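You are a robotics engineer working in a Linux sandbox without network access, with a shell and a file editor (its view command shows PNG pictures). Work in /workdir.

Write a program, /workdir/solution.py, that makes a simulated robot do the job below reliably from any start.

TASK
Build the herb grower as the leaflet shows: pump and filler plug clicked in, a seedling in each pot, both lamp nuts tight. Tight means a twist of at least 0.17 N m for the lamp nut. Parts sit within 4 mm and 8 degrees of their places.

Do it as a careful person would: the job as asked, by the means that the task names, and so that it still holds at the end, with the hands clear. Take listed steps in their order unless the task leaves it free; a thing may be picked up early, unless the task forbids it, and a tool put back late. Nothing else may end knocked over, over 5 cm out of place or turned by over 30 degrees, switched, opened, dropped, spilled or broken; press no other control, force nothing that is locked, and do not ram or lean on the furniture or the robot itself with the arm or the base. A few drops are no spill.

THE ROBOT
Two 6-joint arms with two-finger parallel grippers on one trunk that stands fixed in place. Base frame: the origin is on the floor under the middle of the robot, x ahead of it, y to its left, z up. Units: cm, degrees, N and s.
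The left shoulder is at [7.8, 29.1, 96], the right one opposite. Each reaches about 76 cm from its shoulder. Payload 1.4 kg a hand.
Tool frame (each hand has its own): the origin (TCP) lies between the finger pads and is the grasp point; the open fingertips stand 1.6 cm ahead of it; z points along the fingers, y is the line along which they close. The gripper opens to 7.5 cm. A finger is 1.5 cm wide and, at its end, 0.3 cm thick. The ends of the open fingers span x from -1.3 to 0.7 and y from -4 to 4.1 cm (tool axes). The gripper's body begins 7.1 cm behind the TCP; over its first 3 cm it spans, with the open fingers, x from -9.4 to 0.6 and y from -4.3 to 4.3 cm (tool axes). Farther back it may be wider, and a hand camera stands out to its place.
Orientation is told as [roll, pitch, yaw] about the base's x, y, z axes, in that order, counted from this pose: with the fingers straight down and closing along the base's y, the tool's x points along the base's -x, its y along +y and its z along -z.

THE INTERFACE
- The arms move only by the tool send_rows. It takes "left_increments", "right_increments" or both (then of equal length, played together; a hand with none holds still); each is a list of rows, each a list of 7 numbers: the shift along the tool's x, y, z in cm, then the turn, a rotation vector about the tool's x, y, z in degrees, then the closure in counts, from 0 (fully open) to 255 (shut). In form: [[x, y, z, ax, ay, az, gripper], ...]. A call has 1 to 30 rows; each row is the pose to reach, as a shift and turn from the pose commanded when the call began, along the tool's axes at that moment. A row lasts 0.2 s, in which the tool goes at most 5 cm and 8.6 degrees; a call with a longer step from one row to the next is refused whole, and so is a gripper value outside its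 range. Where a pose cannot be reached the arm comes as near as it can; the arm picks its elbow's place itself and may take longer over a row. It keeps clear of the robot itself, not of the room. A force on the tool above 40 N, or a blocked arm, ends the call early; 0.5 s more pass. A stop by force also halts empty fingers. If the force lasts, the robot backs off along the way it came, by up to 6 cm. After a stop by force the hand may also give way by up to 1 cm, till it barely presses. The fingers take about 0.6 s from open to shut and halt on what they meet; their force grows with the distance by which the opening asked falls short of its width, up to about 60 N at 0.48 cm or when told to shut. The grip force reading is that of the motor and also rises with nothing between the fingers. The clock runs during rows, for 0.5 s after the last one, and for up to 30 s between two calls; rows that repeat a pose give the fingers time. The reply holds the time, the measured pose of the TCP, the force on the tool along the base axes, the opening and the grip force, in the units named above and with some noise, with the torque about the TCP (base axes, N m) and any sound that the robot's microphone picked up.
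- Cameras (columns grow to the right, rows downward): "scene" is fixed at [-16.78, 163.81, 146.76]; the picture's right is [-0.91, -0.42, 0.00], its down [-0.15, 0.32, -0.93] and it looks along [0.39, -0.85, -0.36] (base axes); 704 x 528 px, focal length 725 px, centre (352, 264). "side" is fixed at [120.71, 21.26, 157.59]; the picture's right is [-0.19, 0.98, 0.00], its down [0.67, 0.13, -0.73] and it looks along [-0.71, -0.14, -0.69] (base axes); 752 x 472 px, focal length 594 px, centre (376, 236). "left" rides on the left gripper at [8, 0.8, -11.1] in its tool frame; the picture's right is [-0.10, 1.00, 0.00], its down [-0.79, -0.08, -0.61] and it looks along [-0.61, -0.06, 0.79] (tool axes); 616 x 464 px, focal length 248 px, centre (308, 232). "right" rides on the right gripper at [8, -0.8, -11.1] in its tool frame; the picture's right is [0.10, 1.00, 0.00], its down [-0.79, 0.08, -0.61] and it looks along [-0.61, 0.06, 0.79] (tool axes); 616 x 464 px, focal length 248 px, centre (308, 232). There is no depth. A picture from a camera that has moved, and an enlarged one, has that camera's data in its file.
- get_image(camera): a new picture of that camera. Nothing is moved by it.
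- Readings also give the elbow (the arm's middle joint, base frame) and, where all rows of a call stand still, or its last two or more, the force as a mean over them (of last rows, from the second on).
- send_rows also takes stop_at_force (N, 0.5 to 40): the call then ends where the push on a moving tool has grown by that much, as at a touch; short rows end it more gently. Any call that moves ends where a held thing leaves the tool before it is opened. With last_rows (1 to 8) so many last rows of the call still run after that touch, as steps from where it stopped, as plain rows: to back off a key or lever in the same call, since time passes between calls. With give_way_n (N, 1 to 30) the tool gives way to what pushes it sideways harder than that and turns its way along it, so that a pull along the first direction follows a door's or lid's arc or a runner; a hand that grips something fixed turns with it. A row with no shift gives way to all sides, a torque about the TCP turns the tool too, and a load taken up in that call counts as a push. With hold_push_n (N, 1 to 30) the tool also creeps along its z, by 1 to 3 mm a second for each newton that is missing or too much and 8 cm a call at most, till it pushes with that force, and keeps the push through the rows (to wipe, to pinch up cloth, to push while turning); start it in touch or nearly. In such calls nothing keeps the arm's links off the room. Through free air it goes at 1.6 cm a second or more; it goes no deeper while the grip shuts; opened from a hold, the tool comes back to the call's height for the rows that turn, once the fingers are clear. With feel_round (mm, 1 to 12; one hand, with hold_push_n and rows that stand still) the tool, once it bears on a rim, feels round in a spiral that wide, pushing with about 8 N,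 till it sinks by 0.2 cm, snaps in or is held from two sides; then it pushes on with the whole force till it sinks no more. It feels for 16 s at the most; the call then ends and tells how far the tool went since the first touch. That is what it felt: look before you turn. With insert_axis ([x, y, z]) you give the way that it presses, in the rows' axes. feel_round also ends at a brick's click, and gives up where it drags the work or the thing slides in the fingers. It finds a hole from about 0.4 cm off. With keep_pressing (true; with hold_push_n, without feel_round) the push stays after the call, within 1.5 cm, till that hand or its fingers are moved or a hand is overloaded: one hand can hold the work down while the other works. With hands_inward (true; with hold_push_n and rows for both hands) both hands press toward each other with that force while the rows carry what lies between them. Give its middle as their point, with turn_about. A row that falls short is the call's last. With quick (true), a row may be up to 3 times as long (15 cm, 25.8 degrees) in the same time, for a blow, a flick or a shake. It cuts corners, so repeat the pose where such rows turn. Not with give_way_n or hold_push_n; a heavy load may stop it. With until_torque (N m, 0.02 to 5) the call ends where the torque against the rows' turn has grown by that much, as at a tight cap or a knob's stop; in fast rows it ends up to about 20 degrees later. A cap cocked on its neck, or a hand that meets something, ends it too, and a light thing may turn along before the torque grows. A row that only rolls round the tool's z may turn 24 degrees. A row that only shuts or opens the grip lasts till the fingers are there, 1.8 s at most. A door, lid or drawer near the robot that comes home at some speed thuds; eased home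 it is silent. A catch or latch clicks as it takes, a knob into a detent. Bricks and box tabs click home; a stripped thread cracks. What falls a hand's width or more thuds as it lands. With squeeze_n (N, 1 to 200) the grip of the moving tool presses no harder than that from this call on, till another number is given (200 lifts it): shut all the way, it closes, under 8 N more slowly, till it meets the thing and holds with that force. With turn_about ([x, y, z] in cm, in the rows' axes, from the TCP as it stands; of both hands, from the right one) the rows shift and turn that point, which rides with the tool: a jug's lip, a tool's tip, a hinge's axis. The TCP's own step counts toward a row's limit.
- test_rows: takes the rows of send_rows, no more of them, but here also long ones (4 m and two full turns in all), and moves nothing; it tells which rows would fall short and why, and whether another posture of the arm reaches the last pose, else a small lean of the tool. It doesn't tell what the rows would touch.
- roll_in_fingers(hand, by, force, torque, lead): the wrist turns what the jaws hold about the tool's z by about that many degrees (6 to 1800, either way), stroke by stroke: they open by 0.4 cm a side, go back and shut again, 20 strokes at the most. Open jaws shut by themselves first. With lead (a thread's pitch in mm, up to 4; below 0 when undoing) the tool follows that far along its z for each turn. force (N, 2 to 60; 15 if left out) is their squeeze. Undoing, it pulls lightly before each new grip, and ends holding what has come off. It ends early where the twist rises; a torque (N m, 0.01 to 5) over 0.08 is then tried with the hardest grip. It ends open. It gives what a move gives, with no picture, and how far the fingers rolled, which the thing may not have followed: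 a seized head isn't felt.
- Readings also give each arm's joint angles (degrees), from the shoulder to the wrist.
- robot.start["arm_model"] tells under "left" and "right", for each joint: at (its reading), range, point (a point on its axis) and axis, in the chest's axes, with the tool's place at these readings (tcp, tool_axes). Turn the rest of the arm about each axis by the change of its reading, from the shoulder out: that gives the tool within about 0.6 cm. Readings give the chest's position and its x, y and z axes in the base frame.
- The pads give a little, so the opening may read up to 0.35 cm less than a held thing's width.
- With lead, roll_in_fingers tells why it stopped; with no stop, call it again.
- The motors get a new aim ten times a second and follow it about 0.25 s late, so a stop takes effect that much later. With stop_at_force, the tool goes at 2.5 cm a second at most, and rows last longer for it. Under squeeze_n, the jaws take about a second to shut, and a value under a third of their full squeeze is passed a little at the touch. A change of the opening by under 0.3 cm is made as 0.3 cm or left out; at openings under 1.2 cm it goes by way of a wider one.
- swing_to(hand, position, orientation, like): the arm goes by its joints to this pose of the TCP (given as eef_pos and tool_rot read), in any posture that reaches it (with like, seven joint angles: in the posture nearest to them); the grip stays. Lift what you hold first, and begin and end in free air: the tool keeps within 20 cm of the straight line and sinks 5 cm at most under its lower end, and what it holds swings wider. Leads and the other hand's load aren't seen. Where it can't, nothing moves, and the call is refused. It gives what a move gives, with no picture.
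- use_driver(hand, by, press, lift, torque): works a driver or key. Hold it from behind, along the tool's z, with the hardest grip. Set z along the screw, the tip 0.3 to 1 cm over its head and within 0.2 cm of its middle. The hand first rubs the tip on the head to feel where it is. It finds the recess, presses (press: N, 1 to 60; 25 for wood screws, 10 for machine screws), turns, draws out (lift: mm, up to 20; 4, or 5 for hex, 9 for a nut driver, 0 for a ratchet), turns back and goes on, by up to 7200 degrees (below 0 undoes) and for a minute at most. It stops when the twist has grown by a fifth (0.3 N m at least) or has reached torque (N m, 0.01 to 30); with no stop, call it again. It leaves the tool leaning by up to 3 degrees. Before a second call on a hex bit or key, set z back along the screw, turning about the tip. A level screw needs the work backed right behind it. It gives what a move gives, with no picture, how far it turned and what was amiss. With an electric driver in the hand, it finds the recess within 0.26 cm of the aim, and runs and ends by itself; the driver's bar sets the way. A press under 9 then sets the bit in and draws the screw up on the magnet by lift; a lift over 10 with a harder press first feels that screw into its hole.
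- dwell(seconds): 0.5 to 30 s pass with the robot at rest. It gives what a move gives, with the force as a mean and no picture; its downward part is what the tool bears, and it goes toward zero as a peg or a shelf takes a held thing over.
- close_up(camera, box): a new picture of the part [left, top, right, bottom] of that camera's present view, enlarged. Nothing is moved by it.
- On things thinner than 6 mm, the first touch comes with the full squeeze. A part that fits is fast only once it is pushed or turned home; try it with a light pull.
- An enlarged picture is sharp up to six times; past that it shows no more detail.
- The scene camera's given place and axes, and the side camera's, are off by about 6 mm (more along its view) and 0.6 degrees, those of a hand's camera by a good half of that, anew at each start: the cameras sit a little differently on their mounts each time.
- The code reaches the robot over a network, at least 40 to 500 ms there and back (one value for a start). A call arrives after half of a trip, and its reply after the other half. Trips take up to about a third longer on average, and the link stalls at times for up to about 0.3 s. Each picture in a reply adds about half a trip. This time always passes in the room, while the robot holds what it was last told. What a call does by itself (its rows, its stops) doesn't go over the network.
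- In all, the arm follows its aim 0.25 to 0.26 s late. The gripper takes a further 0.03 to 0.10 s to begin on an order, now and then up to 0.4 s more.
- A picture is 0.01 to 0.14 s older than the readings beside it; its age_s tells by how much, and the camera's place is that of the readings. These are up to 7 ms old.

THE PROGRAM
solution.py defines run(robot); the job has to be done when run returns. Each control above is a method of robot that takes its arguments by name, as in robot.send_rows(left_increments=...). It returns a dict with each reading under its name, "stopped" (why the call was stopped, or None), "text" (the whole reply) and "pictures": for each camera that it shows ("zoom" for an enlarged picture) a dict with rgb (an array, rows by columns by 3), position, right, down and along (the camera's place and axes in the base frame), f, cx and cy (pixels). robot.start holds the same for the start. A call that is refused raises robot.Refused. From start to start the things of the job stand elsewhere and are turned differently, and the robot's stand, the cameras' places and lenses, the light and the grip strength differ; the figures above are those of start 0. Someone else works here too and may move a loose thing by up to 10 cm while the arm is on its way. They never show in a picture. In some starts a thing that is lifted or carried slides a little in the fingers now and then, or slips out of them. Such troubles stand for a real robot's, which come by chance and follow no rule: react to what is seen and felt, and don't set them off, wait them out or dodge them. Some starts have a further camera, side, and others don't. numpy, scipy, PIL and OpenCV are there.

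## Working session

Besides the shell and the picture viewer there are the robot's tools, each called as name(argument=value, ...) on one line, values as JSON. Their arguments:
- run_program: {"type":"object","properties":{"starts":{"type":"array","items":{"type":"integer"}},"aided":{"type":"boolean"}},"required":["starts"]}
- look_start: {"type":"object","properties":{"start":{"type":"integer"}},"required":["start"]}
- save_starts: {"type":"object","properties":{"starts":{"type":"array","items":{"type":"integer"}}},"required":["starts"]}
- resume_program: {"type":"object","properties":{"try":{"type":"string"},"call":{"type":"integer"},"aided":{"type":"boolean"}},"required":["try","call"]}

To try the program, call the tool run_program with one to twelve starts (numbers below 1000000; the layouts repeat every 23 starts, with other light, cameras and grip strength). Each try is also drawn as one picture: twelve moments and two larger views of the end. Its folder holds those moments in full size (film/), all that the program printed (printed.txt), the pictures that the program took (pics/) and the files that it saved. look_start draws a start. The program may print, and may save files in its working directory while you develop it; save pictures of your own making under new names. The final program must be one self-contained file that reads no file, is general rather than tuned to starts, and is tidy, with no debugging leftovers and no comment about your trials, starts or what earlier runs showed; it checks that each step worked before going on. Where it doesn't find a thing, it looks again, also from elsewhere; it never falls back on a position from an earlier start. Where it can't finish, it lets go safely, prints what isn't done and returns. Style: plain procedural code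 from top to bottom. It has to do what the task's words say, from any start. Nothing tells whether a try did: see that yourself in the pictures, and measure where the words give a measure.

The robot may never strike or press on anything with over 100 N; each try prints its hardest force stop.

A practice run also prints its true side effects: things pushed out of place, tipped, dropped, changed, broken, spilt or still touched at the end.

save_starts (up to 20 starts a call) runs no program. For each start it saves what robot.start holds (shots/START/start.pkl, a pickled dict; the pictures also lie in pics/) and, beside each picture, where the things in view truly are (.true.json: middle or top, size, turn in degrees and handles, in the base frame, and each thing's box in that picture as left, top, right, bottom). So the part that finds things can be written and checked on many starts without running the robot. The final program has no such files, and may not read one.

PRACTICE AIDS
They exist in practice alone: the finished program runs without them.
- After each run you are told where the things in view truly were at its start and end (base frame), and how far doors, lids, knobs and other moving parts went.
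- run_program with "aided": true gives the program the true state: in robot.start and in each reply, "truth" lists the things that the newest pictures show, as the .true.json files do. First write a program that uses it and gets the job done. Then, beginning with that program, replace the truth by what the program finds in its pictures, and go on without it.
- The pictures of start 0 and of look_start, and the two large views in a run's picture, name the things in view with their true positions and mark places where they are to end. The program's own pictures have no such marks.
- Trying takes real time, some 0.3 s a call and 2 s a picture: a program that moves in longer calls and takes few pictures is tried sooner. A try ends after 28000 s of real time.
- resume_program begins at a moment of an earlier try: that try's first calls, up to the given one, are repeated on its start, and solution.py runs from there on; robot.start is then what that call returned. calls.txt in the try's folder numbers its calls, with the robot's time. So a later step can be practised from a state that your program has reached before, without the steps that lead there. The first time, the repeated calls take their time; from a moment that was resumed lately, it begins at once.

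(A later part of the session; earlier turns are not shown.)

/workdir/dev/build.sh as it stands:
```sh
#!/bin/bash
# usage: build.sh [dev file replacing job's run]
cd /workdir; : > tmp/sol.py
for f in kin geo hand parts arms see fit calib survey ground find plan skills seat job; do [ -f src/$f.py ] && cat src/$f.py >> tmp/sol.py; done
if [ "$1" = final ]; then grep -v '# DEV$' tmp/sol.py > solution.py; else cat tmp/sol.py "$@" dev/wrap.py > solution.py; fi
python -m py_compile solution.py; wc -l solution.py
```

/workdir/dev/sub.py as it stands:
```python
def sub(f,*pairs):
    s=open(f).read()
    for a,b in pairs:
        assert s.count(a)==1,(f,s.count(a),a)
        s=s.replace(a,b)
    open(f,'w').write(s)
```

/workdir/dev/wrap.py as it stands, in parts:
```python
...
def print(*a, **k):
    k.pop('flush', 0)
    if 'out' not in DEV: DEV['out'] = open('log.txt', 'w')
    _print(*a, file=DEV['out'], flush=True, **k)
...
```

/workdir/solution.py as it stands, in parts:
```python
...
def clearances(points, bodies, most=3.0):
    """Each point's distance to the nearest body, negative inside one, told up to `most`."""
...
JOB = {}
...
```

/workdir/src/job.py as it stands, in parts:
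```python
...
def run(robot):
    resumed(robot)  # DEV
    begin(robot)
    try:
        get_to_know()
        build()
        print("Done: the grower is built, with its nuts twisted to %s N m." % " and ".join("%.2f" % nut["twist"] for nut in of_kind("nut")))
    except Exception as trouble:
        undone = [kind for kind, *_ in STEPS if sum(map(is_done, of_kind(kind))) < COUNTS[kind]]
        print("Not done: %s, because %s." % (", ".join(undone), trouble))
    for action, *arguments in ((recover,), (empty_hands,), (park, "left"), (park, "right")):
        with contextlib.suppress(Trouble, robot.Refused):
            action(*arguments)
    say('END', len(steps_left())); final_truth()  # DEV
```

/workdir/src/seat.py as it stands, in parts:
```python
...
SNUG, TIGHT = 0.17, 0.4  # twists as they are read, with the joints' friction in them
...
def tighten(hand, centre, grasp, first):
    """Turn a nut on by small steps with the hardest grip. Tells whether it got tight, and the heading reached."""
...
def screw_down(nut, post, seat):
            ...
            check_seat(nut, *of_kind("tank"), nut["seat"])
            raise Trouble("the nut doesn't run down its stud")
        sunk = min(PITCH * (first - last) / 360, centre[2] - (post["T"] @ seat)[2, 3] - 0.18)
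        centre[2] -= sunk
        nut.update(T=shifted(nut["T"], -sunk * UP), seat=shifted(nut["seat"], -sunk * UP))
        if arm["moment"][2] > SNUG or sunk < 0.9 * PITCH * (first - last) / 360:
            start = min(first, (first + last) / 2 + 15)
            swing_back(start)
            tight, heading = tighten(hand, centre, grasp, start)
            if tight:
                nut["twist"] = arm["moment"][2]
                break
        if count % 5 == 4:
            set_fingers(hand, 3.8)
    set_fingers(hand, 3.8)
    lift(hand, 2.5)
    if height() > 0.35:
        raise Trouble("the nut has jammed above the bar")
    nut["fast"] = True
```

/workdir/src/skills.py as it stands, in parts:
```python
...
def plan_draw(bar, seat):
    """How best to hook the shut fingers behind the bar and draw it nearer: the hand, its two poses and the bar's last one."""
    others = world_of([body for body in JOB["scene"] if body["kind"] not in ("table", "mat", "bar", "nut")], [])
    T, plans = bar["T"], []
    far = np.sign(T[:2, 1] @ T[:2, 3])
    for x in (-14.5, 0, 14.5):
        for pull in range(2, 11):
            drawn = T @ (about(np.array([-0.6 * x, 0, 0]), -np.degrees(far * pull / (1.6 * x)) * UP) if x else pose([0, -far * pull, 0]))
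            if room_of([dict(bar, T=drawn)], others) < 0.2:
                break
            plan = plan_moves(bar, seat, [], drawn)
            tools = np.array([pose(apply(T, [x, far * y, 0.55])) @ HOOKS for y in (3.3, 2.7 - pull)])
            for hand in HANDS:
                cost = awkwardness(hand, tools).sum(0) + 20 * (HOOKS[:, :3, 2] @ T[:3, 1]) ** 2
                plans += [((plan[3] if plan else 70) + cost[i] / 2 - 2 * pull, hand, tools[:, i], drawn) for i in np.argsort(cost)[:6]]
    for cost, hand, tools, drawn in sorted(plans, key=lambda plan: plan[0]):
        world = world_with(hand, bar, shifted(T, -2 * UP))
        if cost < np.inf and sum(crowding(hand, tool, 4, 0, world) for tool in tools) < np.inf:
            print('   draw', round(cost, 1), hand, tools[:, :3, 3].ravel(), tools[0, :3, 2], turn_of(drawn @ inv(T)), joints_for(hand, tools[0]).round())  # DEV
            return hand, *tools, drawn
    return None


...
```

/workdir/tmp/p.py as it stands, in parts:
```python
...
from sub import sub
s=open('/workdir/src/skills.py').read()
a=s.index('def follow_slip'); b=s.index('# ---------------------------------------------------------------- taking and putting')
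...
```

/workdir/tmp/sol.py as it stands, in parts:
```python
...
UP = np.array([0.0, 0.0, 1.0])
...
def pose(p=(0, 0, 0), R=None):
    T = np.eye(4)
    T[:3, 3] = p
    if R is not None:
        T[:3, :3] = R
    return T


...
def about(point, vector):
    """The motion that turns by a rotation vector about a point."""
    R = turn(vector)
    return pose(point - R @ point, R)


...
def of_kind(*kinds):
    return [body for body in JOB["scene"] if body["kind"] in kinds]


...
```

```bash
cd /workdir && sed -n '198,268p' src/seat.py; grep -n "^# ---" src/*.py; grep -h -E "  twist" runs/060_start114/log.txt | tail -30
```

```text
# ---------------------------------------------------------------- screwing the nuts on

PITCH, THREAD = 0.1, 0.6  # a nut's way in a turn, and from the start of the thread down to the bar
SNUG, TIGHT = 0.17, 0.4  # twists as they are read, with the joints' friction in them


def arc_of(hand, centre, grasp):
    """The widest turn, clockwise from a first heading to a last, that a hand can make about a nut on its stud."""
    headings = np.arange(0, 360, 5)
    tools = np.array([pose(centre, turn(heading * UP)) for heading in headings]) @ inv(grasp)
    world = world_for(hand, *of_kind("nut", "post"))
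    free = [np.all(leeway(q) > [8, 8, 14, 12, 12, 12]) and room_at(hand, q, 3.8, world) > 0.3 for q in joints_for(hand, tools)]
    runs = [list(run) for fits, run in itertools.groupby(range(2 * len(free)), lambda i: free[i % len(free)]) if fits]
    widest = max(runs + [[0]], key=len)
    return 5 * widest[-1], 5 * widest[0]


def swing(hand, centre, grasp, first, last, push=0.0, step=17.0):
    """A path that turns a hand about a nut's axis while it bears down on it."""
    headings = np.linspace(first, last, math.ceil(abs(last - first) / step) + 1)
    return [q + bearing(hand, q, centre, -push * UP)
            for q in path_through(hand, [pose(centre, turn(heading * UP)) @ inv(grasp) for heading in headings])]


def stroke(hand, width, path, squeeze=200):
    """Open or shut the fingers, then follow a path briskly."""
    ARMS[hand]["counts"] = counts_for(width)
    send({hand: [ARMS[hand]["command"]] + commands_for(hand, path)}, quick=True, squeeze_n=squeeze)


def start_nut(hand, post, seat):
    """Set a nut on its stud, from a heading at which the two cameras see it crosswise, and give it the first turn."""
    arm, nut = ARMS[hand], ARMS[hand]["load"]
    offer(hand, seat, post)
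    mouth = seat[:3, 3] + DEPTHS["nut"] * UP
    first, last = arc_of(hand, apply(post["T"], mouth + 1.2 * UP), arm["grasp"])
    if first - last < 50:
        raise Trouble("the nut can't be turned as it is held")
    watched = unit((middle_of(post) - chain(other_of(hand), parked(other_of(hand)))[0][:3, 3]) * [1, 1, 0])
    first = max(range(first, last + 49, -5), key=lambda heading: min(abs(turn(heading * UP) @ arm["grasp"][1, :3] @ watched), 0.7))
    go(hand, *path_through(hand, [pose(apply(post["T"], mouth + 1.6 * UP), turn(first * UP)) @ inv(arm["grasp"])]))
    next(find_mouth(hand, np.zeros(3), post, mouth, lambda h: turn(first * UP)))
    centre = nut["T"][:3, 3].copy()
    press(hand, arm["T"], centre, 6)
    follow(hand, swing(hand, centre, arm["grasp"], first, last, 3, 8))
    say('started', first - last, nut["T"][:3, 3] - centre, arm["force"], arm["moment"])  # DEV
    follow(hand, swing(hand, centre, arm["grasp"], last, last))
    let_go(hand, 2, True)
    return shifted(seat, THREAD * UP)


def tighten(hand, centre, grasp, first):
    """Turn a nut on by small steps with the hardest grip. Tells whether it got tight, and the heading reached."""
    shut_on(hand, "nut")
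    twists = [0]
    for heading in np.arange(first, first - 50, -2.5):
        follow(hand, swing(hand, centre, grasp, heading, heading))
        twists.append(ARMS[hand]["moment"][2])
        say('  twist', first - heading, ARMS[hand]["moment"], ARMS[hand]["force"], miss_of(hand, pose(centre, turn(heading * UP)) @ inv(grasp)))  # DEV
        if min(twists[-2:]) > TIGHT or np.mean(twists[-7:]) > 0.85 * TIGHT:
            return True, heading
        if max(twists[-2:]) < SNUG and heading < first - 20:
            break
    return False, heading


def screw_down(nut, post, seat):
    """Run a started nut down with a grip so light that it slips when the nut is snug, then tighten it."""
    centre = middle_of(nut) - 0.42 * UP
src/arms.py:3:# ---------------------------------------------------------------- where an arm truly is
src/arms.py:115:# ---------------------------------------------------------------- moving an arm
src/calib.py:3:# ---------------------------------------------------------------- learning the arms' faults from pictures of the room
src/find.py:3:# ---------------------------------------------------------------- finding the parts
src/fit.py:3:# ---------------------------------------------------------------- fitting shapes to pictures
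src/geo.py:3:# ---------------------------------------------------------------- shapes made of convex solids
src/ground.py:3:# ---------------------------------------------------------------- the table
src/hand.py:3:# ---------------------------------------------------------------- the shape of an arm
src/job.py:3:# ---------------------------------------------------------------- getting to know the table
src/job.py:109:# ---------------------------------------------------------------- the job
src/kin.py:20:# ---------------------------------------------------------------- poses
src/kin.py:80:# ---------------------------------------------------------------- the arms
src/parts.py:3:# ---------------------------------------------------------------- the kit
src/plan.py:3:# ---------------------------------------------------------------- keeping clear of things
src/plan.py:176:# ---------------------------------------------------------------- choosing grasps and the way to a seat
src/seat.py:3:# ---------------------------------------------------------------- putting parts on their seats
src/seat.py:200:# ---------------------------------------------------------------- screwing the nuts on
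src/see.py:3:# ---------------------------------------------------------------- taking pictures
src/skills.py:3:# ---------------------------------------------------------------- fine moves
src/skills.py:95:# ---------------------------------------------------------------- close looks
src/skills.py:227:# ---------------------------------------------------------------- taking and putting
src/skills.py:341:# ---------------------------------------------------------------- getting at parts that lie awkwardly
src/survey.py:3:# ---------------------------------------------------------------- a first look round
[619 1129s]   twist 0.0 [ 0.09 -0.07  0.01] [ 0.53 -0.51 -0.2 ] [-0.01 -0.   -0.26  0.21  0.3   0.27]
[620 1129s]   twist 2.5 [-0.05  0.04  0.16] [ 0.3 -0.5  0.6] [-0.03  0.04 -0.28  0.13  0.15 -1.12]
[621 1130s]   twist 5.0 [-0.02  0.02  0.29] [-1.6 -1.5  0.9] [-0.1   0.03 -0.22  0.36  0.49 -0.99]
[622 1131s]   twist 7.5 [0.04 0.   0.22] [-0.1 -1.4  1.4] [-0.14  0.04 -0.23  0.51  0.32 -1.25]
[623 1132s]   twist 10.0 [-0.04  0.01  0.24] [ 0.4 -1.9  1.9] [-0.15  0.05 -0.21  0.46  0.33 -1.55]
[624 1132s]   twist 12.5 [-0.01  0.05  0.3 ] [-1.1 -0.7  1.2] [-0.16  0.04 -0.22  0.47  0.24 -1.67]
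[625 1133s]   twist 15.0 [-0.02 -0.02  0.4 ] [ 3.1 -1.3  2. ] [-0.14  0.03 -0.25  0.49  0.25 -1.49]
[626 1134s]   twist 17.5 [0.02 0.   0.48] [-2.7 -1.5  0.5] [-0.16  0.06 -0.19  0.5   0.19 -1.71]
[627 1135s]   twist 20.0 [ 0.06 -0.07  0.4 ] [-0.7 -1.5 -0.7] [-0.15  0.07 -0.21  0.53  0.21 -1.53]
[628 1136s]   twist 22.5 [ 0.07 -0.01  0.37] [-0.1 -2.1 -1.4] [-0.14  0.08 -0.23  0.56  0.28 -1.94]
[722 1342s]   twist 0.0 [-0.13 -0.09 -0.02] [-1.1  0.5 -0.4] [ 0.05 -0.16 -0.29 -0.26  0.24 -0.22]
[723 1343s]   twist 2.5 [0.03 0.04 0.26] [ 0.5 -1.   0.5] [ 0.07 -0.27 -0.33 -0.07  0.27 -1.86]
[724 1344s]   twist 5.0 [-0.05  0.07  0.24] [ 0.5 -0.8  2.5] [ 0.02 -0.19 -0.24 -0.13  0.38 -1.97]
[725 1344s]   twist 7.5 [0.16 0.03 0.54] [-3.2 -3.6  1.1] [ 0.07 -0.23 -0.2  -0.06  0.46 -2.21]
[726 1345s]   twist 10.0 [-0.02  0.07  0.39] [ 0.  -1.2  1.3] [ 0.03 -0.21 -0.21  0.05  0.37 -2.32]
[727 1346s]   twist 12.5 [-0.01  0.06  0.46] [ 1.6 -0.2  1.5] [ 0.04 -0.24 -0.22  0.21  0.32 -2.67]
[728 1347s]   twist 15.0 [-0.08  0.01  0.29] [ 1.  -1.1  0.2] [ 0.01 -0.24 -0.2   0.37  0.37 -2.24]
[729 1348s]   twist 17.5 [-0.06  0.05  0.28] [ 1.3 -0.1  0.6] [ 0.   -0.26 -0.19  0.53  0.29 -1.88]
```

```bash
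cd /workdir && cp -r src tmp/src_bak11 && cd dev && python - <<'E'
from sub import sub
sub('/workdir/src/seat.py',
 ('Tells whether it got tight, and the heading reached."""','Tells its twist if it got tight, else 0, and the heading reached."""'),
 ('''        if min(twists[-2:]) > TIGHT or np.mean(twists[-7:]) > 0.85 * TIGHT:
            return True, heading
''','''        latest, mean = min(twists[-2:]), np.mean(twists[-7:])
        if latest > TIGHT or mean > 0.85 * TIGHT:
            return max(latest, mean), heading
'''),
 ('    return False, heading\n','    return 0, heading\n'),
 ('''            tight, heading = tighten(hand, centre, grasp, start)
            if tight:
                nut["twist"] = arm["moment"][2]
                break
''','''            nut["twist"], heading = tighten(hand, centre, grasp, start)
            if nut["twist"]:
                break
'''))
sub('/workdir/src/job.py',
 ('''        print("Done: the grower is built, with its nuts twisted to %s N m." % " and ".join("%.2f" % nut["twist"] for nut in of_kind("nut")))
''','''        twists = " and ".join("%.2f" % nut["twist"] for nut in of_kind("nut"))
        print("Done: the grower is built, and the twist on its nuts read %s N m." % twists)
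'''))
sub('/workdir/src/skills.py',
 ('''            drawn = T @ (about(np.array([-0.6 * x, 0, 0]), -np.degrees(far * pull / (1.6 * x)) * UP) if x else pose([0, -far * pull, 0]))
''','''            way = -far * pull
            drawn = T @ (about(np.array([-0.6 * x, 0, 0]), np.degrees(way / (1.6 * x)) * UP) if x else pose([0, way, 0]))
'''),
 ('getting at parts that lie awkwardly','fetching parts, also those that lie awkwardly'))
E
sed -n '/^def free_rests/,/^    return rests/p' ../src/plan.py
```

```text
def free_rests(body, count=200, tipped=0):
    """Poses in which a part could be put down for a while, on the mat or the table, well clear of edges and all else.

    They may be tipped by up to an angle, so that the part touches down with one edge."""
    kind, mat = body["kind"], of_kind("mat")[0]
    rests = []
    tilts = [tilt for tilt in RESTS[kind] if tilt not in (45, 180)]
    for _ in range(60 * count):
        place = apply(mat["T"], CHANCE.uniform(-1, 1, 3) * [58, 22, 0] + JOB["table"] * UP)
        floor = "mat" if clearances(place[None], [mat])[0] < 0 else "table"
        tilt = CHANCE.choice(tilts + tilts[-1:]) + CHANCE.uniform(-tipped, tipped)
        T = resting(kind, *place[:2], JOB[floor], tilt, CHANCE.uniform(0, 360))["T"]
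        points = apply(T, body["shape"]["skin"])
        rim = cv2.convexHull(np.float32([apply(one["T"], one["shape"]["points"])[:, :2] for one in of_kind(floor)]))
        if all(cv2.pointPolygonTest(rim, point[:2], True) > (1 if floor == "mat" else 4) for point in points[::3]) and \
                clearances(points, [one for one in JOB["scene"] if one is not body and one["kind"] not in ("table", floor)], 1.6).min() > 1.5:
            rests.append(T)
            if len(rests) == count:
                break
    return rests
```

```bash
cd /workdir/dev && python - <<'E'
from sub import sub
sub('/workdir/src/plan.py',
 ('''        if all(cv2.pointPolygonTest(rim, point[:2], True) > (1 if floor == "mat" else 4) for point in points[::3]) and \\
                clearances(points, [one for one in JOB["scene"] if one is not body and one["kind"] not in ("table", floor)], 1.6).min() > 1.5:
''','''        inside = all(cv2.pointPolygonTest(rim, point[:2], True) > (1 if floor == "mat" else 4) for point in points[::3])
        others = [one for one in JOB["scene"] if one is not body and one["kind"] not in ("table", floor)]
        if inside and clearances(points, others, 1.6).min() > 1.5:
'''))
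E
cd /workdir && dev/build.sh final && awk 'length>136{print FILENAME": "FNR": "length}' solution.py; python -m pyflakes solution.py 2>&1 | head; grep -n -E "\bsay\(|\bkeep\(|truth|open\(|pickle|DEV" solution.py | head; cp solution.py tmp/final_1.py
```

```text
2534 solution.py
python3.13: No module named pyflakes
```

run_program(starts=[135,136,137,138,139,140,141,142,144,145,146,147])

```text
start 135: the program ran to its end; ended at 1516 s after 759 calls; force stops 0; side effects: none; picture: runs/065_start135/film.png
truly, at the start (base frame, cm): grower tank middle [52.0, 2.5, 77.9], turned -90.0 degrees; pot deck middle [64.5, 29.5, 76.4], turned -90.0 degrees; grow pot middle [47.1, 50.7, 76.1], turned -122.0 degrees; seedling plug middle [37.0, -36.3, 77.3], turned -39.0 degrees; grow pot middle [51.0, 36.6, 77.0], turned -116.0 degrees; seedling plug middle [52.5, -42.1, 77.3], turned -109.0 degrees; grow pot middle [47.6, 24.1, 77.0], turned 178.0 degrees; seedling plug middle [53.5, -19.5, 78.2], turned -54.0 degrees; grow pot middle [34.9, 13.4, 75.8], turned -91.0 degrees; seedling plug middle [58.6, -44.7, 77.3], turned 123.0 degrees; lamp post middle [60.6, -27.5, 76.4], turned -90.0 degrees; lamp post middle [60.6, -34.0, 76.4], turned -90.0 degrees; lamp bar middle [66.8, -5.0, 75.7], turned -90.0 degrees; water pump middle [51.3, 43.1, 76.2], turned 17.0 degrees; filler plug middle [37.9, 32.5, 75.2], turned 101.0 degrees; lamp nut middle [41.2, -27.3, 75.5], turned 163.0 degrees
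truly, at the end (base frame, cm): grower tank middle [52.0, 2.5, 77.9], turned -90.0 degrees; pot deck middle [51.9, 2.4, 81.7], turned -90.0 degrees; grow pot middle [51.9, 7.6, 80.2], turned 165.0 degrees; seedling plug middle [51.9, 13.1, 81.8], turned 96.0 degrees; grow pot middle [52.0, -2.8, 80.2], turned 142.0 degrees; seedling plug middle [51.9, 7.6, 81.8], turned -60.0 degrees; grow pot middle [52.0, -8.1, 80.2], turned 114.0 degrees; seedling plug middle [52.0, -2.8, 81.8], turned -18.0 degrees; grow pot middle [51.9, 13.1, 80.2], turned -35.0 degrees; seedling plug middle [52.0, -8.0, 81.8], turned 157.0 degrees; lamp post middle [52.0, 17.7, 85.9], turned 175.0 degrees; lamp post middle [52.0, -12.7, 85.9], turned -95.0 degrees; lamp bar middle [52.1, 2.4, 93.1], turned -90.0 degrees; water pump middle [52.0, 2.5, 77.9], turned -160.0 degrees; filler plug middle [51.9, 2.4, 83.6], turned -180.0 degrees; lamp nut middle [52.0, 17.7, 94.2], turned -145.0 degrees
Trouble: the post isn't where it was
Trouble: the bar can't be put there as it is held
Trouble: the nut isn't where it was
Trouble: the nut lies otherwise than it seemed to
Done: the grower is built, and the twist on its nuts read 0.44 and 0.38 N m.

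start 136: the program ran to its end; ended at 1568 s after 807 calls; force stops 0; side effects: none; picture: runs/065_start136/film.png
truly, at the start (base frame, cm): grower tank middle [47.0, 42.5, 77.9], turned -90.0 degrees; pot deck middle [59.5, 69.5, 76.4], turned -90.0 degrees; grow pot middle [41.9, 83.6, 77.0], turned 142.0 degrees; seedling plug middle [35.4, 16.6, 78.2], turned 0.0 degrees; grow pot middle [44.5, 74.6, 77.0], turned -119.0 degrees; seedling plug middle [56.6, 22.2, 78.2], turned 79.0 degrees; grow pot middle [35.6, 47.0, 77.0], turned 27.0 degrees; seedling plug middle [51.5, -4.5, 75.5], turned 173.0 degrees; grow pot middle [35.0, 55.0, 77.0], turned -79.0 degrees; seedling plug middle [59.2, 2.2, 78.2], turned -175.0 degrees; lamp post middle [55.6, 12.5, 76.4], turned -90.0 degrees; lamp post middle [55.6, 6.0, 76.4], turned -90.0 degrees; lamp bar middle [61.8, 35.0, 75.7], turned -90.0 degrees; water pump middle [35.2, 81.2, 76.2], turned 73.0 degrees; filler plug middle [32.9, 71.5, 75.0], turned 128.0 degrees; lamp nut middle [38.4, -6.2, 74.6], turned -56.0 degrees
truly, at the end (base frame, cm): grower tank middle [47.0, 42.5, 77.9], turned -90.0 degrees; pot deck middle [47.1, 42.6, 81.7], turned -90.0 degrees; grow pot middle [47.2, 53.2, 80.2], turned 134.0 degrees; seedling plug middle [47.2, 53.2, 81.8], turned 5.0 degrees; grow pot middle [47.1, 47.8, 80.2], turned -135.0 degrees; seedling plug middle [47.2, 47.8, 81.8], turned 154.0 degrees; grow pot middle [47.1, 32.0, 80.2], turned -81.0 degrees; seedling plug middle [47.1, 32.1, 81.8], turned -57.0 degrees; grow pot middle [47.1, 37.4, 80.2], turned -119.0 degrees; seedling plug middle [47.2, 37.4, 81.8], turned -153.0 degrees; lamp post middle [47.1, 57.7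, 85.9], turned -95.0 degrees; lamp post middle [47.0, 27.3, 85.9], turned -95.0 degrees; lamp bar middle [47.1, 42.5, 93.1], turned -90.0 degrees; water pump middle [47.0, 42.5, 77.9], turned -158.0 degrees; filler plug middle [47.1, 42.6, 83.6], turned 177.0 degrees; lamp nut middle [47.0, 27.3, 94.2], turned -19.0 degrees
Trouble: stopped in row 6 (left hand): the held thing left the tool; the commanded pose is now the measured one
Trouble: the pot isn't where it was
Done: the grower is built, and the twist on its nuts read 0.41 and 0.42 N m.

start 137: the program ran to its end; ended at 861 s after 459 calls; force stops 0; side effects: hg pump on the floor; picture: runs/065_start137/film.png
truly, at the start (base frame, cm): grower tank middle [52.0, 7.5, 77.9], turned -90.0 degrees; pot deck middle [64.5, 34.5, 76.4], turned -90.0 degrees; grow pot middle [54.5, 53.9, 76.1], turned 82.0 degrees; seedling plug middle [42.2, -39.4, 77.3], turned 179.0 degrees; grow pot middle [54.0, 38.0, 77.0], turned -90.0 degrees; seedling plug middle [58.3, -33.4, 78.2], turned -72.0 degrees; grow pot middle [54.0, 30.0, 77.0], turned -90.0 degrees; seedling plug middle [62.4, -40.2, 77.3], turned -97.0 degrees; grow pot middle [42.4, 28.9, 77.0], turned -61.0 degrees; seedling plug middle [34.0, -29.7, 75.5], turned 92.0 degrees; lamp post middle [60.6, -22.5, 76.4], turned -90.0 degrees; lamp post middle [60.6, -29.0, 76.4], turned -90.0 degrees; lamp bar middle [66.8, 0.0, 75.7], turned -90.0 degrees; water pump middle [35.0, 38.0, 75.3], turned -100.0 degrees; filler plug middle [42.6, 35.8, 75.8], turned -82.0 degrees; lamp nut middle [56.6, -18.0, 75.5], turned -13.0 degrees
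truly, at the end (base frame, cm): grower tank middle [52.0, 7.5, 77.9], turned -90.0 degrees; pot deck middle [64.5, 34.5, 76.4], turned -90.0 degrees; grow pot middle [54.5, 53.9, 76.1], turned 82.0 degrees; seedling plug middle [42.2, -39.4, 77.3], turned 179.0 degrees; grow pot middle [54.0, 38.0, 77.0], turned -90.0 degrees; seedling plug middle [58.3, -33.4, 78.2], turned -72.0 degrees; grow pot middle [54.0, 30.0, 77.0], turned -90.0 degrees; seedling plug middle [62.4, -40.2, 77.3], turned -97.0 degrees; grow pot middle [42.4, 28.9, 77.0], turned -61.0 degrees; seedling plug middle [34.0, -29.7, 75.5], turned 92.0 degrees; lamp post middle [60.6, -22.5, 76.4], turned -90.0 degrees; lamp post middle [60.6, -29.0, 76.4], turned -90.0 degrees; lamp bar middle [66.8, 0.0, 75.7], turned -90.0 degrees; water pump middle [-5.1, 46.8, 1.3], turned -110.0 degrees; filler plug middle [42.6, 35.8, 75.8], turned -82.0 degrees; lamp nut middle [56.6, -18.0, 75.5], turned -13.0 degrees
Trouble: stopped in row 6 (left hand): the held thing left the tool; the commanded pose is now the measured one
Trouble: the pump can't be found
Trouble: the pump can't be found
Trouble: the pump can't be found
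Trouble: the pump can't be found
Trouble: the pump can't be found
Trouble: the pump can't be found
Trouble: the pump can't be found
Trouble: the pump can't be found
Trouble: the pump can't be found
Trouble: the pump can't be found
Trouble: the pump can't be found
Not done: pump, deck, plug, pot, seedling, post, bar, nut, because the pump can't be found.

start 138: the program ran to its end; ended at 1384 s after 758 calls; force stops 0; side effects: none; picture: runs/065_start138/film.png
truly, at the start (base frame, cm): grower tank middle [52.0, 12.5, 77.9], turned -90.0 degrees; pot deck middle [64.5, 39.5, 76.4], turned -90.0 degrees; grow pot middle [42.3, 58.2, 75.8], turned 177.0 degrees; seedling plug middle [41.0, -22.0, 78.2], turned -85.0 degrees; grow pot middle [54.0, 43.0, 77.0], turned -90.0 degrees; seedling plug middle [46.2, -14.8, 78.2], turned -53.0 degrees; grow pot middle [43.6, 36.9, 77.0], turned -158.0 degrees; seedling plug middle [37.6, -27.7, 77.3], turned -103.0 degrees; grow pot middle [42.2, 14.3, 77.0], turned -91.0 degrees; seedling plug middle [66.8, -31.1, 77.3], turned -44.0 degrees; lamp post middle [60.6, -17.5, 76.4], turned -90.0 degrees; lamp post middle [60.6, -24.0, 76.4], turned -90.0 degrees; lamp bar middle [66.8, 5.0, 75.7], turned -90.0 degrees; water pump middle [48.1, 51.5, 76.2], turned -147.0 degrees; filler plug middle [37.0, 44.8, 74.9], turned 141.0 degrees; lamp nut middle [57.6, -10.5, 75.5], turned -115.0 degrees
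truly, at the end (base frame, cm): grower tank middle [52.0, 12.5, 77.9], turned -90.0 degrees; pot deck middle [51.9, 12.5, 81.7], turned -90.0 degrees; grow pot middle [51.8, 23.1, 80.2], turned 80.0 degrees; seedling plug middle [51.8, 17.8, 81.8], turned -18.0 degrees; grow pot middle [51.9, 7.4, 80.2], turned -137.0 degrees; seedling plug middle [51.9, 23.1, 81.8], turned -28.0 degrees; grow pot middle [52.0, 17.7, 80.2], turned -159.0 degrees; seedling plug middle [52.0, 7.4, 81.8], turned -17.0 degrees; grow pot middle [52.0, 1.8, 80.2], turned -153.0 degrees; seedling plug middle [52.1, 1.7, 81.8], turned -16.0 degrees; lamp post middle [52.0, 27.7, 85.9], turned -95.0 degrees; lamp post middle [52.0, -2.7, 85.9], turned -94.0 degrees; lamp bar middle [51.9, 12.5, 93.1], turned -90.0 degrees; water pump middle [52.0, 12.5, 77.9], turned -45.0 degrees; filler plug middle [51.9, 12.5, 83.6], turned 26.0 degrees; lamp nut middle [52.0, -2.7, 94.2], turned -54.0 degrees
Trouble: the pot isn't where it was
Done: the grower is built, and the twist on its nuts read 0.38 and 0.42 N m.

start 139: the program ran to its end; ended at 1520 s after 790 calls; force stops 0; side effects: none; picture: runs/065_start139/film.png
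truly, at the start (base frame, cm): grower tank middle [52.0, 7.5, 77.9], turned -90.0 degrees; pot deck middle [64.5, 34.5, 76.4], turned -90.0 degrees; grow pot middle [40.5, 56.1, 76.1], turned 127.0 degrees; seedling plug middle [60.1, -34.4, 78.2], turned 38.0 degrees; grow pot middle [35.4, 42.0, 75.8], turned -111.0 degrees; seedling plug middle [41.7, -43.4, 77.3], turned -145.0 degrees; grow pot middle [35.0, 19.2, 75.8], turned -141.0 degrees; seedling plug middle [37.9, -19.4, 77.3], turned 71.0 degrees; grow pot middle [39.2, 30.0, 77.0], turned -12.0 degrees; seedling plug middle [40.5, -33.5, 78.2], turned 25.0 degrees; lamp post middle [60.6, -22.5, 76.4], turned -90.0 degrees; lamp post middle [60.6, -29.0, 76.4], turned -90.0 degrees; lamp bar middle [66.8, 0.0, 75.7], turned -90.0 degrees; water pump middle [59.4, 57.7, 75.3], turned 11.0 degrees; filler plug middle [50.2, 42.5, 75.8], turned 123.0 degrees; lamp nut middle [55.7, -17.3, 75.5], turned -85.0 degrees
truly, at the end (base frame, cm): grower tank middle [51.8, 7.6, 77.9], turned -90.0 degrees; pot deck middle [51.8, 7.5, 81.7], turned -90.0 degrees; grow pot middle [51.9, 2.3, 80.2], turned 60.0 degrees; seedling plug middle [51.8, -3.1, 81.8], turned 124.0 degrees; grow pot middle [51.7, 18.1, 80.2], turned -36.0 degrees; seedling plug middle [52.0, 2.2, 81.8], turned -128.0 degrees; grow pot middle [51.8, 12.6, 80.2], turned -72.0 degrees; seedling plug middle [51.7, 18.0, 81.8], turned 68.0 degrees; grow pot middle [51.8, -3.1, 80.2], turned -77.0 degrees; seedling plug middle [51.7, 12.6, 81.8], turned 149.0 degrees; lamp post middle [51.8, 22.8, 85.9], turned 175.0 degrees; lamp post middle [51.8, -7.6, 85.9], turned -95.0 degrees; lamp bar middle [51.8, 7.5, 93.1], turned -90.0 degrees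; water pump middle [51.8, 7.6, 77.9], turned -158.0 degrees; filler plug middle [51.8, 7.5, 83.6], turned -125.0 degrees; lamp nut middle [51.8, -7.6, 94.2], turned -64.0 degrees
Trouble: the pot isn't where it was
Done: the grower is built, and the twist on its nuts read 0.44 and 0.42 N m.

start 140: the program ran to its end; ended at 1553 s after 803 calls; force stops 0; side effects: none; picture: runs/065_start140/film.png
truly, at the start (base frame, cm): grower tank middle [52.0, 7.5, 77.9], turned -90.0 degrees; pot deck middle [64.5, 34.5, 76.4], turned -90.0 degrees; grow pot middle [53.4, 56.2, 76.1], turned -54.0 degrees; seedling plug middle [36.3, -25.8, 77.3], turned 5.0 degrees; grow pot middle [53.4, 36.1, 77.0], turned -131.0 degrees; seedling plug middle [56.6, -43.6, 77.3], turned -40.0 degrees; grow pot middle [42.6, 13.3, 77.0], turned -62.0 degrees; seedling plug middle [40.9, -39.6, 75.5], turned 135.0 degrees; grow pot middle [40.3, 29.7, 77.0], turned 133.0 degrees; seedling plug middle [50.8, -44.8, 77.3], turned -175.0 degrees; lamp post middle [60.6, -22.5, 76.4], turned -90.0 degrees; lamp post middle [60.6, -29.0, 76.4], turned -90.0 degrees; lamp bar middle [66.8, 0.0, 75.7], turned -90.0 degrees; water pump middle [44.5, 52.2, 75.3], turned 72.0 degrees; filler plug middle [44.2, 40.3, 75.8], turned -68.0 degrees; lamp nut middle [49.7, -29.0, 75.5], turned -50.0 degrees
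truly, at the end (base frame, cm): grower tank middle [52.0, 7.5, 77.9], turned -90.0 degrees; pot deck middle [52.0, 7.4, 81.7], turned -90.0 degrees; grow pot middle [52.0, 18.0, 80.2], turned -110.0 degrees; seedling plug middle [52.0, 12.5, 81.8], turned 90.0 degrees; grow pot middle [51.9, 12.6, 80.2], turned 132.0 degrees; seedling plug middle [52.1, -3.2, 81.8], turned -3.0 degrees; grow pot middle [52.0, 2.3, 80.2], turned -142.0 degrees; seedling plug middle [52.0, 18.0, 81.8], turned -126.0 degrees; grow pot middle [52.0, -3.2, 80.2], turned 151.0 degrees; seedling plug middle [52.1, 2.2, 81.8], turned -103.0 degrees; lamp post middle [52.0, -7.7, 85.9], turned -95.0 degrees; lamp post middle [52.0, 22.7, 85.9], turned -95.0 degrees; lamp bar middle [52.0, 7.4, 93.1], turned -90.0 degrees; water pump middle [52.0, 7.5, 77.9], turned -27.0 degrees; filler plug middle [52.0, 7.4, 83.6], turned 34.0 degrees; lamp nut middle [52.0, -7.7, 94.2], turned -24.0 degrees
Trouble: stopped in row 5 (left hand): the held thing left the tool; the commanded pose is now the measured one
Done: the grower is built, and the twist on its nuts read 0.42 and 0.41 N m.

start 141: the program ran to its end; ended at 1484 s after 804 calls; force stops 0; side effects: none; picture: runs/065_start141/film.png
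truly, at the start (base frame, cm): grower tank middle [57.0, 2.5, 77.9], turned -90.0 degrees; pot deck middle [69.5, 29.5, 76.4], turned -90.0 degrees; grow pot middle [49.2, 43.7, 77.0], turned -73.0 degrees; seedling plug middle [55.8, -41.2, 77.3], turned 77.0 degrees; grow pot middle [54.2, 33.5, 77.0], turned 63.0 degrees; seedling plug middle [42.4, -20.9, 77.3], turned 88.0 degrees; grow pot middle [46.9, 13.7, 77.0], turned -118.0 degrees; seedling plug middle [45.4, -37.4, 78.2], turned -164.0 degrees; grow pot middle [47.5, -2.0, 77.0], turned -55.0 degrees; seedling plug middle [53.2, -47.7, 77.3], turned 45.0 degrees; lamp post middle [65.6, -27.5, 76.4], turned -90.0 degrees; lamp post middle [65.6, -34.0, 76.4], turned -90.0 degrees; lamp bar middle [71.8, -5.0, 75.7], turned -90.0 degrees; water pump middle [51.8, 50.5, 75.3], turned -66.0 degrees; filler plug middle [42.9, 39.5, 75.0], turned -6.0 degrees; lamp nut middle [43.2, -28.5, 75.1], turned 55.0 degrees
truly, at the end (base frame, cm): grower tank middle [57.0, 2.5, 77.9], turned -90.0 degrees; pot deck middle [57.0, 2.5, 81.7], turned -90.0 degrees; grow pot middle [56.9, -2.7, 80.2], turned -130.0 degrees; seedling plug middle [57.0, -8.1, 81.8], turned 107.0 degrees; grow pot middle [57.0, 13.1, 80.2], turned 59.0 degrees; seedling plug middle [57.0, 13.1, 81.8], turned 132.0 degrees; grow pot middle [57.0, 7.8, 80.2], turned 168.0 degrees; seedling plug middle [56.9, 7.8, 81.8], turned -143.0 degrees; grow pot middle [56.9, -8.1, 80.2], turned -26.0 degrees; seedling plug middle [57.0, -2.7, 81.8], turned 114.0 degrees; lamp post middle [57.0, 17.7, 85.9], turned -95.0 degrees; lamp post middle [57.0, -12.7, 85.9], turned -95.0 degrees; lamp bar middle [57.1, 2.4, 93.1], turned -90.0 degrees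; water pump middle [57.0, 2.5, 77.9], turned -171.0 degrees; filler plug middle [57.0, 2.5, 83.6], turned -58.0 degrees; lamp nut middle [57.0, 17.7, 94.2], turned -165.0 degrees
Trouble: stopped in row 4 (left hand): the held thing left the tool; the commanded pose is now the measured one
Trouble: stopped in row 6 (right hand): the held thing left the tool; the commanded pose is now the measured one
Done: the grower is built, and the twist on its nuts read 0.41 and 0.39 N m.

start 142: the program ran to its end; ended at 1597 s after 834 calls; force stops 0; side effects: none; picture: runs/065_start142/film.png
truly, at the start (base frame, cm): grower tank middle [52.0, 7.5, 77.9], turned -90.0 degrees; pot deck middle [64.5, 34.5, 76.4], turned -90.0 degrees; grow pot middle [44.6, 46.5, 77.0], turned -27.0 degrees; seedling plug middle [61.4, -40.1, 75.5], turned 8.0 degrees; grow pot middle [46.9, 37.0, 77.0], turned -83.0 degrees; seedling plug middle [54.9, -42.3, 77.3], turned -169.0 degrees; grow pot middle [34.5, 16.4, 75.8], turned -133.0 degrees; seedling plug middle [53.9, -15.5, 78.2], turned 88.0 degrees; grow pot middle [41.1, 28.7, 77.0], turned -135.0 degrees; seedling plug middle [49.1, -39.8, 77.3], turned -64.0 degrees; lamp post middle [60.6, -22.5, 76.4], turned -90.0 degrees; lamp post middle [60.6, -29.0, 76.4], turned -90.0 degrees; lamp bar middle [66.8, 0.0, 75.7], turned -90.0 degrees; water pump middle [47.2, 54.7, 75.3], turned 113.0 degrees; filler plug middle [41.4, 39.3, 75.8], turned -17.0 degrees; lamp nut middle [50.3, -33.9, 75.5], turned -179.0 degrees
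truly, at the end (base frame, cm): grower tank middle [52.0, 7.5, 77.9], turned -90.0 degrees; pot deck middle [51.9, 7.5, 81.7], turned -90.0 degrees; grow pot middle [51.9, -3.1, 80.2], turned -82.0 degrees; seedling plug middle [51.8, -3.1, 81.8], turned 165.0 degrees; grow pot middle [52.0, 18.2, 80.2], turned 164.0 degrees; seedling plug middle [51.8, 2.4, 81.8], turned -152.0 degrees; grow pot middle [52.0, 12.7, 80.2], turned 18.0 degrees; seedling plug middle [52.1, 12.6, 81.8], turned 153.0 degrees; grow pot middle [51.9, 2.3, 80.2], turned -143.0 degrees; seedling plug middle [51.9, 18.3, 81.8], turned 45.0 degrees; lamp post middle [51.9, 22.7, 85.9], turned -95.0 degrees; lamp post middle [52.0, -7.7, 85.9], turned -94.0 degrees; lamp bar middle [51.9, 7.6, 93.1], turned -90.0 degrees; water pump middle [52.0, 7.5, 77.9], turned 34.0 degrees; filler plug middle [51.9, 7.5, 83.6], turned 80.0 degrees; lamp nut middle [51.9, 22.7, 94.2], turned 33.0 degrees
Trouble: the deck isn't where it was
Trouble: the post can't be put there as it is held
Trouble: the post can't be put there as it is held
Trouble: the post can't be put there as it is held
Trouble: the post can't be put there as it is held
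Done: the grower is built, and the twist on its nuts read 0.35 and 0.36 N m.

start 144: the program ran to its end; ended at 1707 s after 813 calls; force stops 0; side effects: none; picture: runs/065_start144/film.png
truly, at the start (base frame, cm): grower tank middle [51.9, 2.3, 77.9], turned -89.0 degrees; pot deck middle [64.5, 34.5, 76.4], turned -90.0 degrees; grow pot middle [40.3, 43.4, 77.0], turned -166.0 degrees; seedling plug middle [37.2, -24.5, 77.3], turned -128.0 degrees; grow pot middle [52.5, 36.2, 77.0], turned -166.0 degrees; seedling plug middle [36.5, -18.4, 77.3], turned 75.0 degrees; grow pot middle [39.3, 13.8, 77.0], turned -116.0 degrees; seedling plug middle [41.3, -41.3, 77.3], turned -69.0 degrees; grow pot middle [37.1, 22.1, 76.1], turned 105.0 degrees; seedling plug middle [37.2, -35.5, 77.3], turned -168.0 degrees; lamp post middle [60.6, -22.5, 76.4], turned -90.0 degrees; lamp post middle [60.6, -29.0, 76.4], turned -90.0 degrees; lamp bar middle [66.8, 0.0, 75.7], turned -90.0 degrees; water pump middle [51.6, 55.4, 75.3], turned 9.0 degrees; filler plug middle [44.3, 36.3, 75.8], turned -113.0 degrees; lamp nut middle [48.9, -43.3, 74.6], turned 21.0 degrees
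truly, at the end (base frame, cm): grower tank middle [51.9, 2.3, 77.9], turned -89.0 degrees; pot deck middle [52.0, 2.4, 81.7], turned -89.0 degrees; grow pot middle [51.8, 7.5, 80.2], turned 36.0 degrees; seedling plug middle [51.7, 7.5, 81.8], turned -165.0 degrees; grow pot middle [51.7, 12.9, 80.2], turned 132.0 degrees; seedling plug middle [51.7, 12.8, 81.8], turned 91.0 degrees; grow pot middle [52.2, -8.3, 80.2], turned -119.0 degrees; seedling plug middle [52.1, -8.2, 81.8], turned 125.0 degrees; grow pot middle [52.0, -2.7, 80.2], turned 149.0 degrees; seedling plug middle [52.0, -2.8, 81.8], turned 176.0 degrees; lamp post middle [51.5, 17.5, 85.9], turned -94.0 degrees; lamp post middle [52.3, -12.9, 85.9], turned -94.0 degrees; lamp bar middle [52.0, 2.3, 93.1], turned -89.0 degrees; water pump middle [51.9, 2.3, 77.9], turned -165.0 degrees; filler plug middle [52.0, 2.4, 83.6], turned 143.0 degrees; lamp nut middle [51.5, 17.5, 94.2], turned -21.0 degrees
Trouble: the deck isn't where it was
Trouble: the nut can't be turned as it is held
Trouble: the nut can't be turned as it is held
Done: the grower is built, and the twist on its nuts read 0.39 and 0.43 N m.

start 145: the program ran to its end; ended at 1419 s after 700 calls; force stops 0; side effects: none; picture: runs/065_start145/film.png
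truly, at the start (base frame, cm): grower tank middle [52.0, 17.5, 77.9], turned -90.0 degrees; pot deck middle [64.5, 44.5, 76.4], turned -90.0 degrees; grow pot middle [46.2, 66.1, 76.1], turned 25.0 degrees; seedling plug middle [37.1, -25.7, 77.3], turned -137.0 degrees; grow pot middle [49.4, 51.5, 77.0], turned 52.0 degrees; seedling plug middle [63.1, -26.0, 77.3], turned -39.0 degrees; grow pot middle [52.5, 44.1, 77.0], turned -79.0 degrees; seedling plug middle [54.4, -5.0, 78.2], turned -87.0 degrees; grow pot middle [35.6, 16.2, 75.8], turned 101.0 degrees; seedling plug middle [50.4, -33.6, 77.3], turned -8.0 degrees; lamp post middle [60.6, -12.5, 76.4], turned -90.0 degrees; lamp post middle [60.6, -19.0, 76.4], turned -90.0 degrees; lamp bar middle [66.8, 10.0, 75.7], turned -90.0 degrees; water pump middle [41.6, 57.4, 76.2], turned -142.0 degrees; filler plug middle [37.1, 46.3, 74.9], turned 78.0 degrees; lamp nut middle [56.1, -27.7, 74.6], turned -103.0 degrees
truly, at the end (base frame, cm): grower tank middle [52.0, 17.5, 77.9], turned -90.0 degrees; pot deck middle [52.0, 17.4, 81.7], turned -90.0 degrees; grow pot middle [51.9, 28.0, 80.2], turned -100.0 degrees; seedling plug middle [51.9, 22.6, 81.8], turned -61.0 degrees; grow pot middle [52.0, 6.8, 80.2], turned -15.0 degrees; seedling plug middle [52.0, 6.8, 81.8], turned -31.0 degrees; grow pot middle [52.1, 12.2, 80.2], turned -98.0 degrees; seedling plug middle [51.8, 28.1, 81.8], turned -128.0 degrees; grow pot middle [52.0, 22.6, 80.2], turned -171.0 degrees; seedling plug middle [52.2, 12.2, 81.8], turned 54.0 degrees; lamp post middle [52.0, 32.7, 85.9], turned -95.0 degrees; lamp post middle [52.0, 2.3, 85.9], turned -95.0 degrees; lamp bar middle [52.0, 17.6, 93.1], turned -90.0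 degrees; water pump middle [52.0, 17.5, 77.9], turned 135.0 degrees; filler plug middle [52.0, 17.4, 83.6], turned 144.0 degrees; lamp nut middle [52.0, 2.3, 94.2], turned -61.0 degrees
Done: the grower is built, and the twist on its nuts read 0.51 and 0.41 N m.

start 146: the program ran to its end; ended at 1636 s after 788 calls; force stops 0; side effects: none; picture: runs/065_start146/film.png
truly, at the start (base frame, cm): grower tank middle [52.0, 17.5, 77.9], turned -90.0 degrees; pot deck middle [64.5, 44.5, 76.4], turned -90.0 degrees; grow pot middle [40.1, 65.3, 76.1], turned -12.0 degrees; seedling plug middle [44.6, -32.2, 77.3], turned 141.0 degrees; grow pot middle [55.3, 45.7, 77.0], turned -116.0 degrees; seedling plug middle [64.5, -25.8, 77.3], turned -85.0 degrees; grow pot middle [41.1, 32.5, 77.0], turned -118.0 degrees; seedling plug middle [52.3, -5.5, 78.2], turned -123.0 degrees; grow pot middle [35.7, 43.6, 75.8], turned 75.0 degrees; seedling plug middle [38.2, -29.9, 77.3], turned -33.0 degrees; lamp post middle [60.6, -12.5, 76.4], turned -90.0 degrees; lamp post middle [60.6, -19.0, 76.4], turned -90.0 degrees; lamp bar middle [66.8, 10.0, 75.7], turned -90.0 degrees; water pump middle [51.7, 63.3, 75.3], turned 84.0 degrees; filler plug middle [46.0, 47.5, 75.8], turned -90.0 degrees; lamp nut middle [40.0, -12.4, 75.5], turned 8.0 degrees
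truly, at the end (base frame, cm): grower tank middle [52.0, 17.5, 77.9], turned -90.0 degrees; pot deck middle [51.9, 17.5, 81.7], turned -90.0 degrees; grow pot middle [52.0, 12.2, 80.2], turned -73.0 degrees; seedling plug middle [52.1, 12.2, 81.8], turned -131.0 degrees; grow pot middle [51.9, 28.1, 80.2], turned -164.0 degrees; seedling plug middle [52.0, 7.0, 81.8], turned -73.0 degrees; grow pot middle [52.0, 6.9, 80.2], turned 155.0 degrees; seedling plug middle [52.0, 28.1, 81.8], turned -127.0 degrees; grow pot middle [51.9, 22.7, 80.2], turned -99.0 degrees; seedling plug middle [51.9, 22.7, 81.8], turned 53.0 degrees; lamp post middle [52.0, 32.7, 85.9], turned -95.0 degrees; lamp post middle [52.0, 2.3, 85.9], turned -5.0 degrees; lamp bar middle [51.9, 17.6, 93.1], turned -90.0 degrees; water pump middle [52.0, 17.5, 77.9], turned 109.0 degrees; filler plug middle [51.9, 17.5, 83.6], turned 105.0 degrees; lamp nut middle [52.0, 32.7, 94.2], turned 90.0 degrees
Trouble: stopped in row 7 (left hand): the held thing left the tool; the commanded pose is now the measured one
Trouble: stopped in row 12 (left hand): the held thing left the tool; the commanded pose is now the measured one
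Done: the grower is built, and the twist on its nuts read 0.39 and 0.40 N m.

start 147: the program ran to its end; ended at 1369 s after 765 calls; force stops 0; side effects: none; picture: runs/065_start147/film.png
truly, at the start (base frame, cm): grower tank middle [52.0, 17.5, 77.9], turned -90.0 degrees; pot deck middle [64.5, 44.5, 76.4], turned -90.0 degrees; grow pot middle [38.6, 62.8, 76.1], turned 116.0 degrees; seedling plug middle [39.2, -19.5, 78.2], turned -28.0 degrees; grow pot middle [54.0, 48.0, 77.0], turned -90.0 degrees; seedling plug middle [54.7, -22.8, 78.2], turned -92.0 degrees; grow pot middle [39.7, 16.0, 77.0], turned 60.0 degrees; seedling plug middle [38.1, -30.4, 77.3], turned 59.0 degrees; grow pot middle [34.7, 27.1, 75.8], turned 100.0 degrees; seedling plug middle [51.5, -29.8, 77.3], turned -74.0 degrees; lamp post middle [60.6, -12.5, 76.4], turned -90.0 degrees; lamp post middle [60.6, -19.0, 76.4], turned -90.0 degrees; lamp bar middle [66.8, 10.0, 75.7], turned -90.0 degrees; water pump middle [34.5, 51.7, 75.3], turned -157.0 degrees; filler plug middle [44.2, 49.8, 75.8], turned -14.0 degrees; lamp nut middle [62.2, -22.6, 75.5], turned -109.0 degrees
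truly, at the end (base frame, cm): grower tank middle [51.9, 17.5, 77.9], turned -89.0 degrees; pot deck middle [51.8, 17.4, 81.7], turned -89.0 degrees; grow pot middle [51.9, 12.2, 80.2], turned -29.0 degrees; seedling plug middle [51.9, 28.2, 81.8], turned -20.0 degrees; grow pot middle [51.8, 28.1, 80.2], turned -29.0 degrees; seedling plug middle [51.9, 6.8, 81.8], turned -36.0 degrees; grow pot middle [51.9, 6.7, 80.2], turned -5.0 degrees; seedling plug middle [51.8, 22.6, 81.8], turned 100.0 degrees; grow pot middle [51.7, 22.6, 80.2], turned -149.0 degrees; seedling plug middle [52.1, 12.2, 81.8], turned -53.0 degrees; lamp post middle [51.7, 32.7, 85.9], turned -95.0 degrees; lamp post middle [52.1, 2.3, 85.9], turned -94.0 degrees; lamp bar middle [51.9, 17.5, 93.1], turned -90.0 degrees; water pump middle [51.9, 17.5, 77.9], turned 93.0 degrees; filler plug middle [51.8, 17.4, 83.6], turned 17.0 degrees; lamp nut middle [52.1, 2.3, 94.2], turned -57.0 degrees
Done: the grower is built, and the twist on its nuts read 0.52 and 0.37 N m.
```

View /workdir/runs/065_start137/film.png

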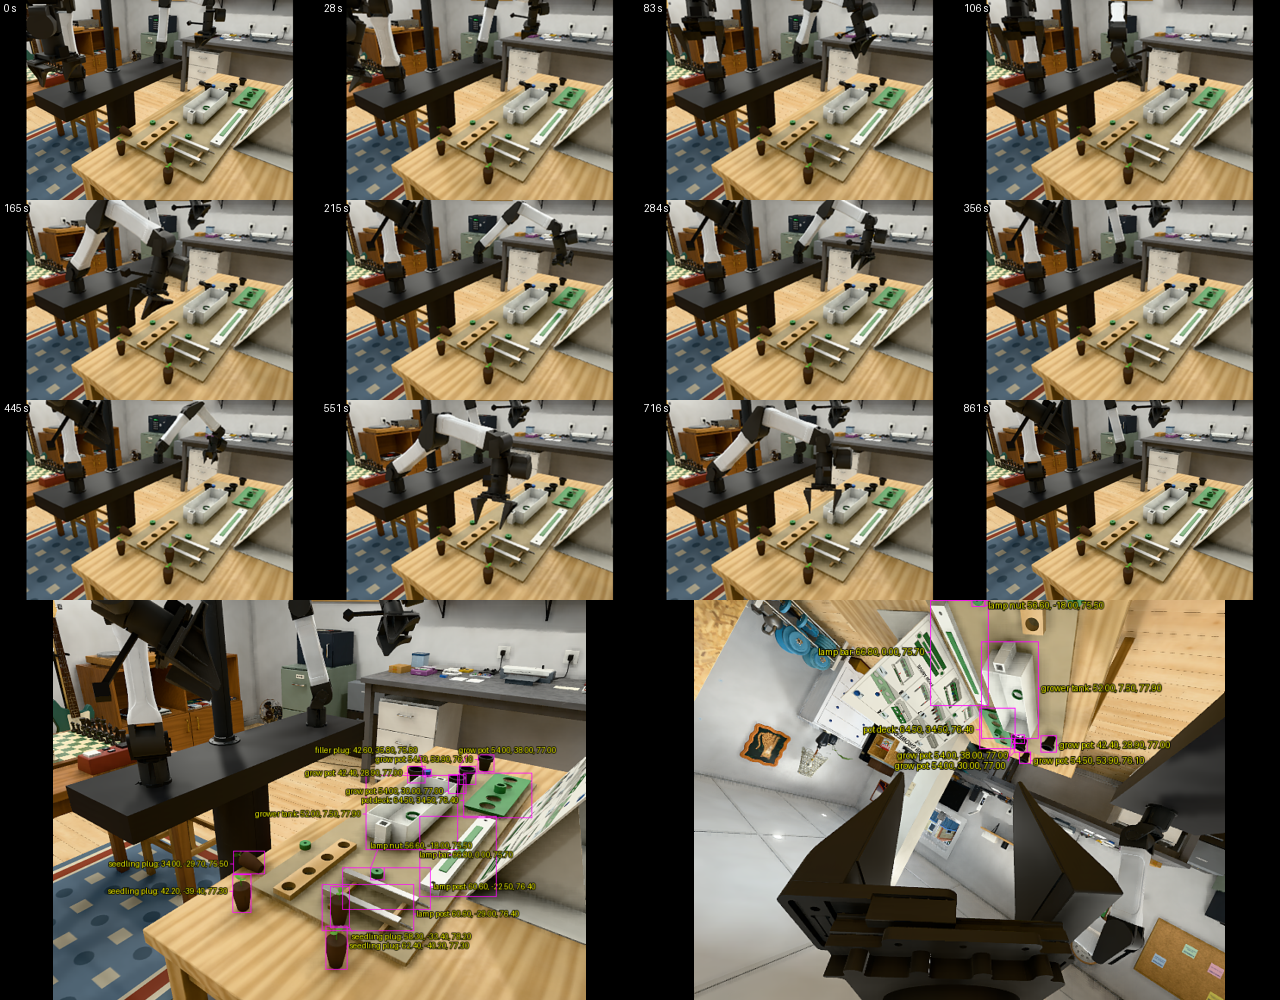

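```bash
cd /workdir; ls runs/065_start137 runs/065_start137/film; grep -n "left the tool" runs/065_start137/calls.txt | head; sed -n '1,3p' runs/065_start137/calls.txt | cut -c1-300; wc -l runs/065_start137/calls.txt
```

```text
runs/065_start137:
calls.txt
film
film.png
pics
printed.txt
solution.py

runs/065_start137/film:
00_0s.png
01_28s.png
02_83s.png
03_106s.png
04_165s.png
05_215s.png
06_284s.png
07_356s.png
08_445s.png
09_551s.png
10_716s.png
11_861s.png
1 4.2 s send_rows
2 4.5 s get_image
3 4.9 s get_image
459 runs/065_start137/calls.txt
```

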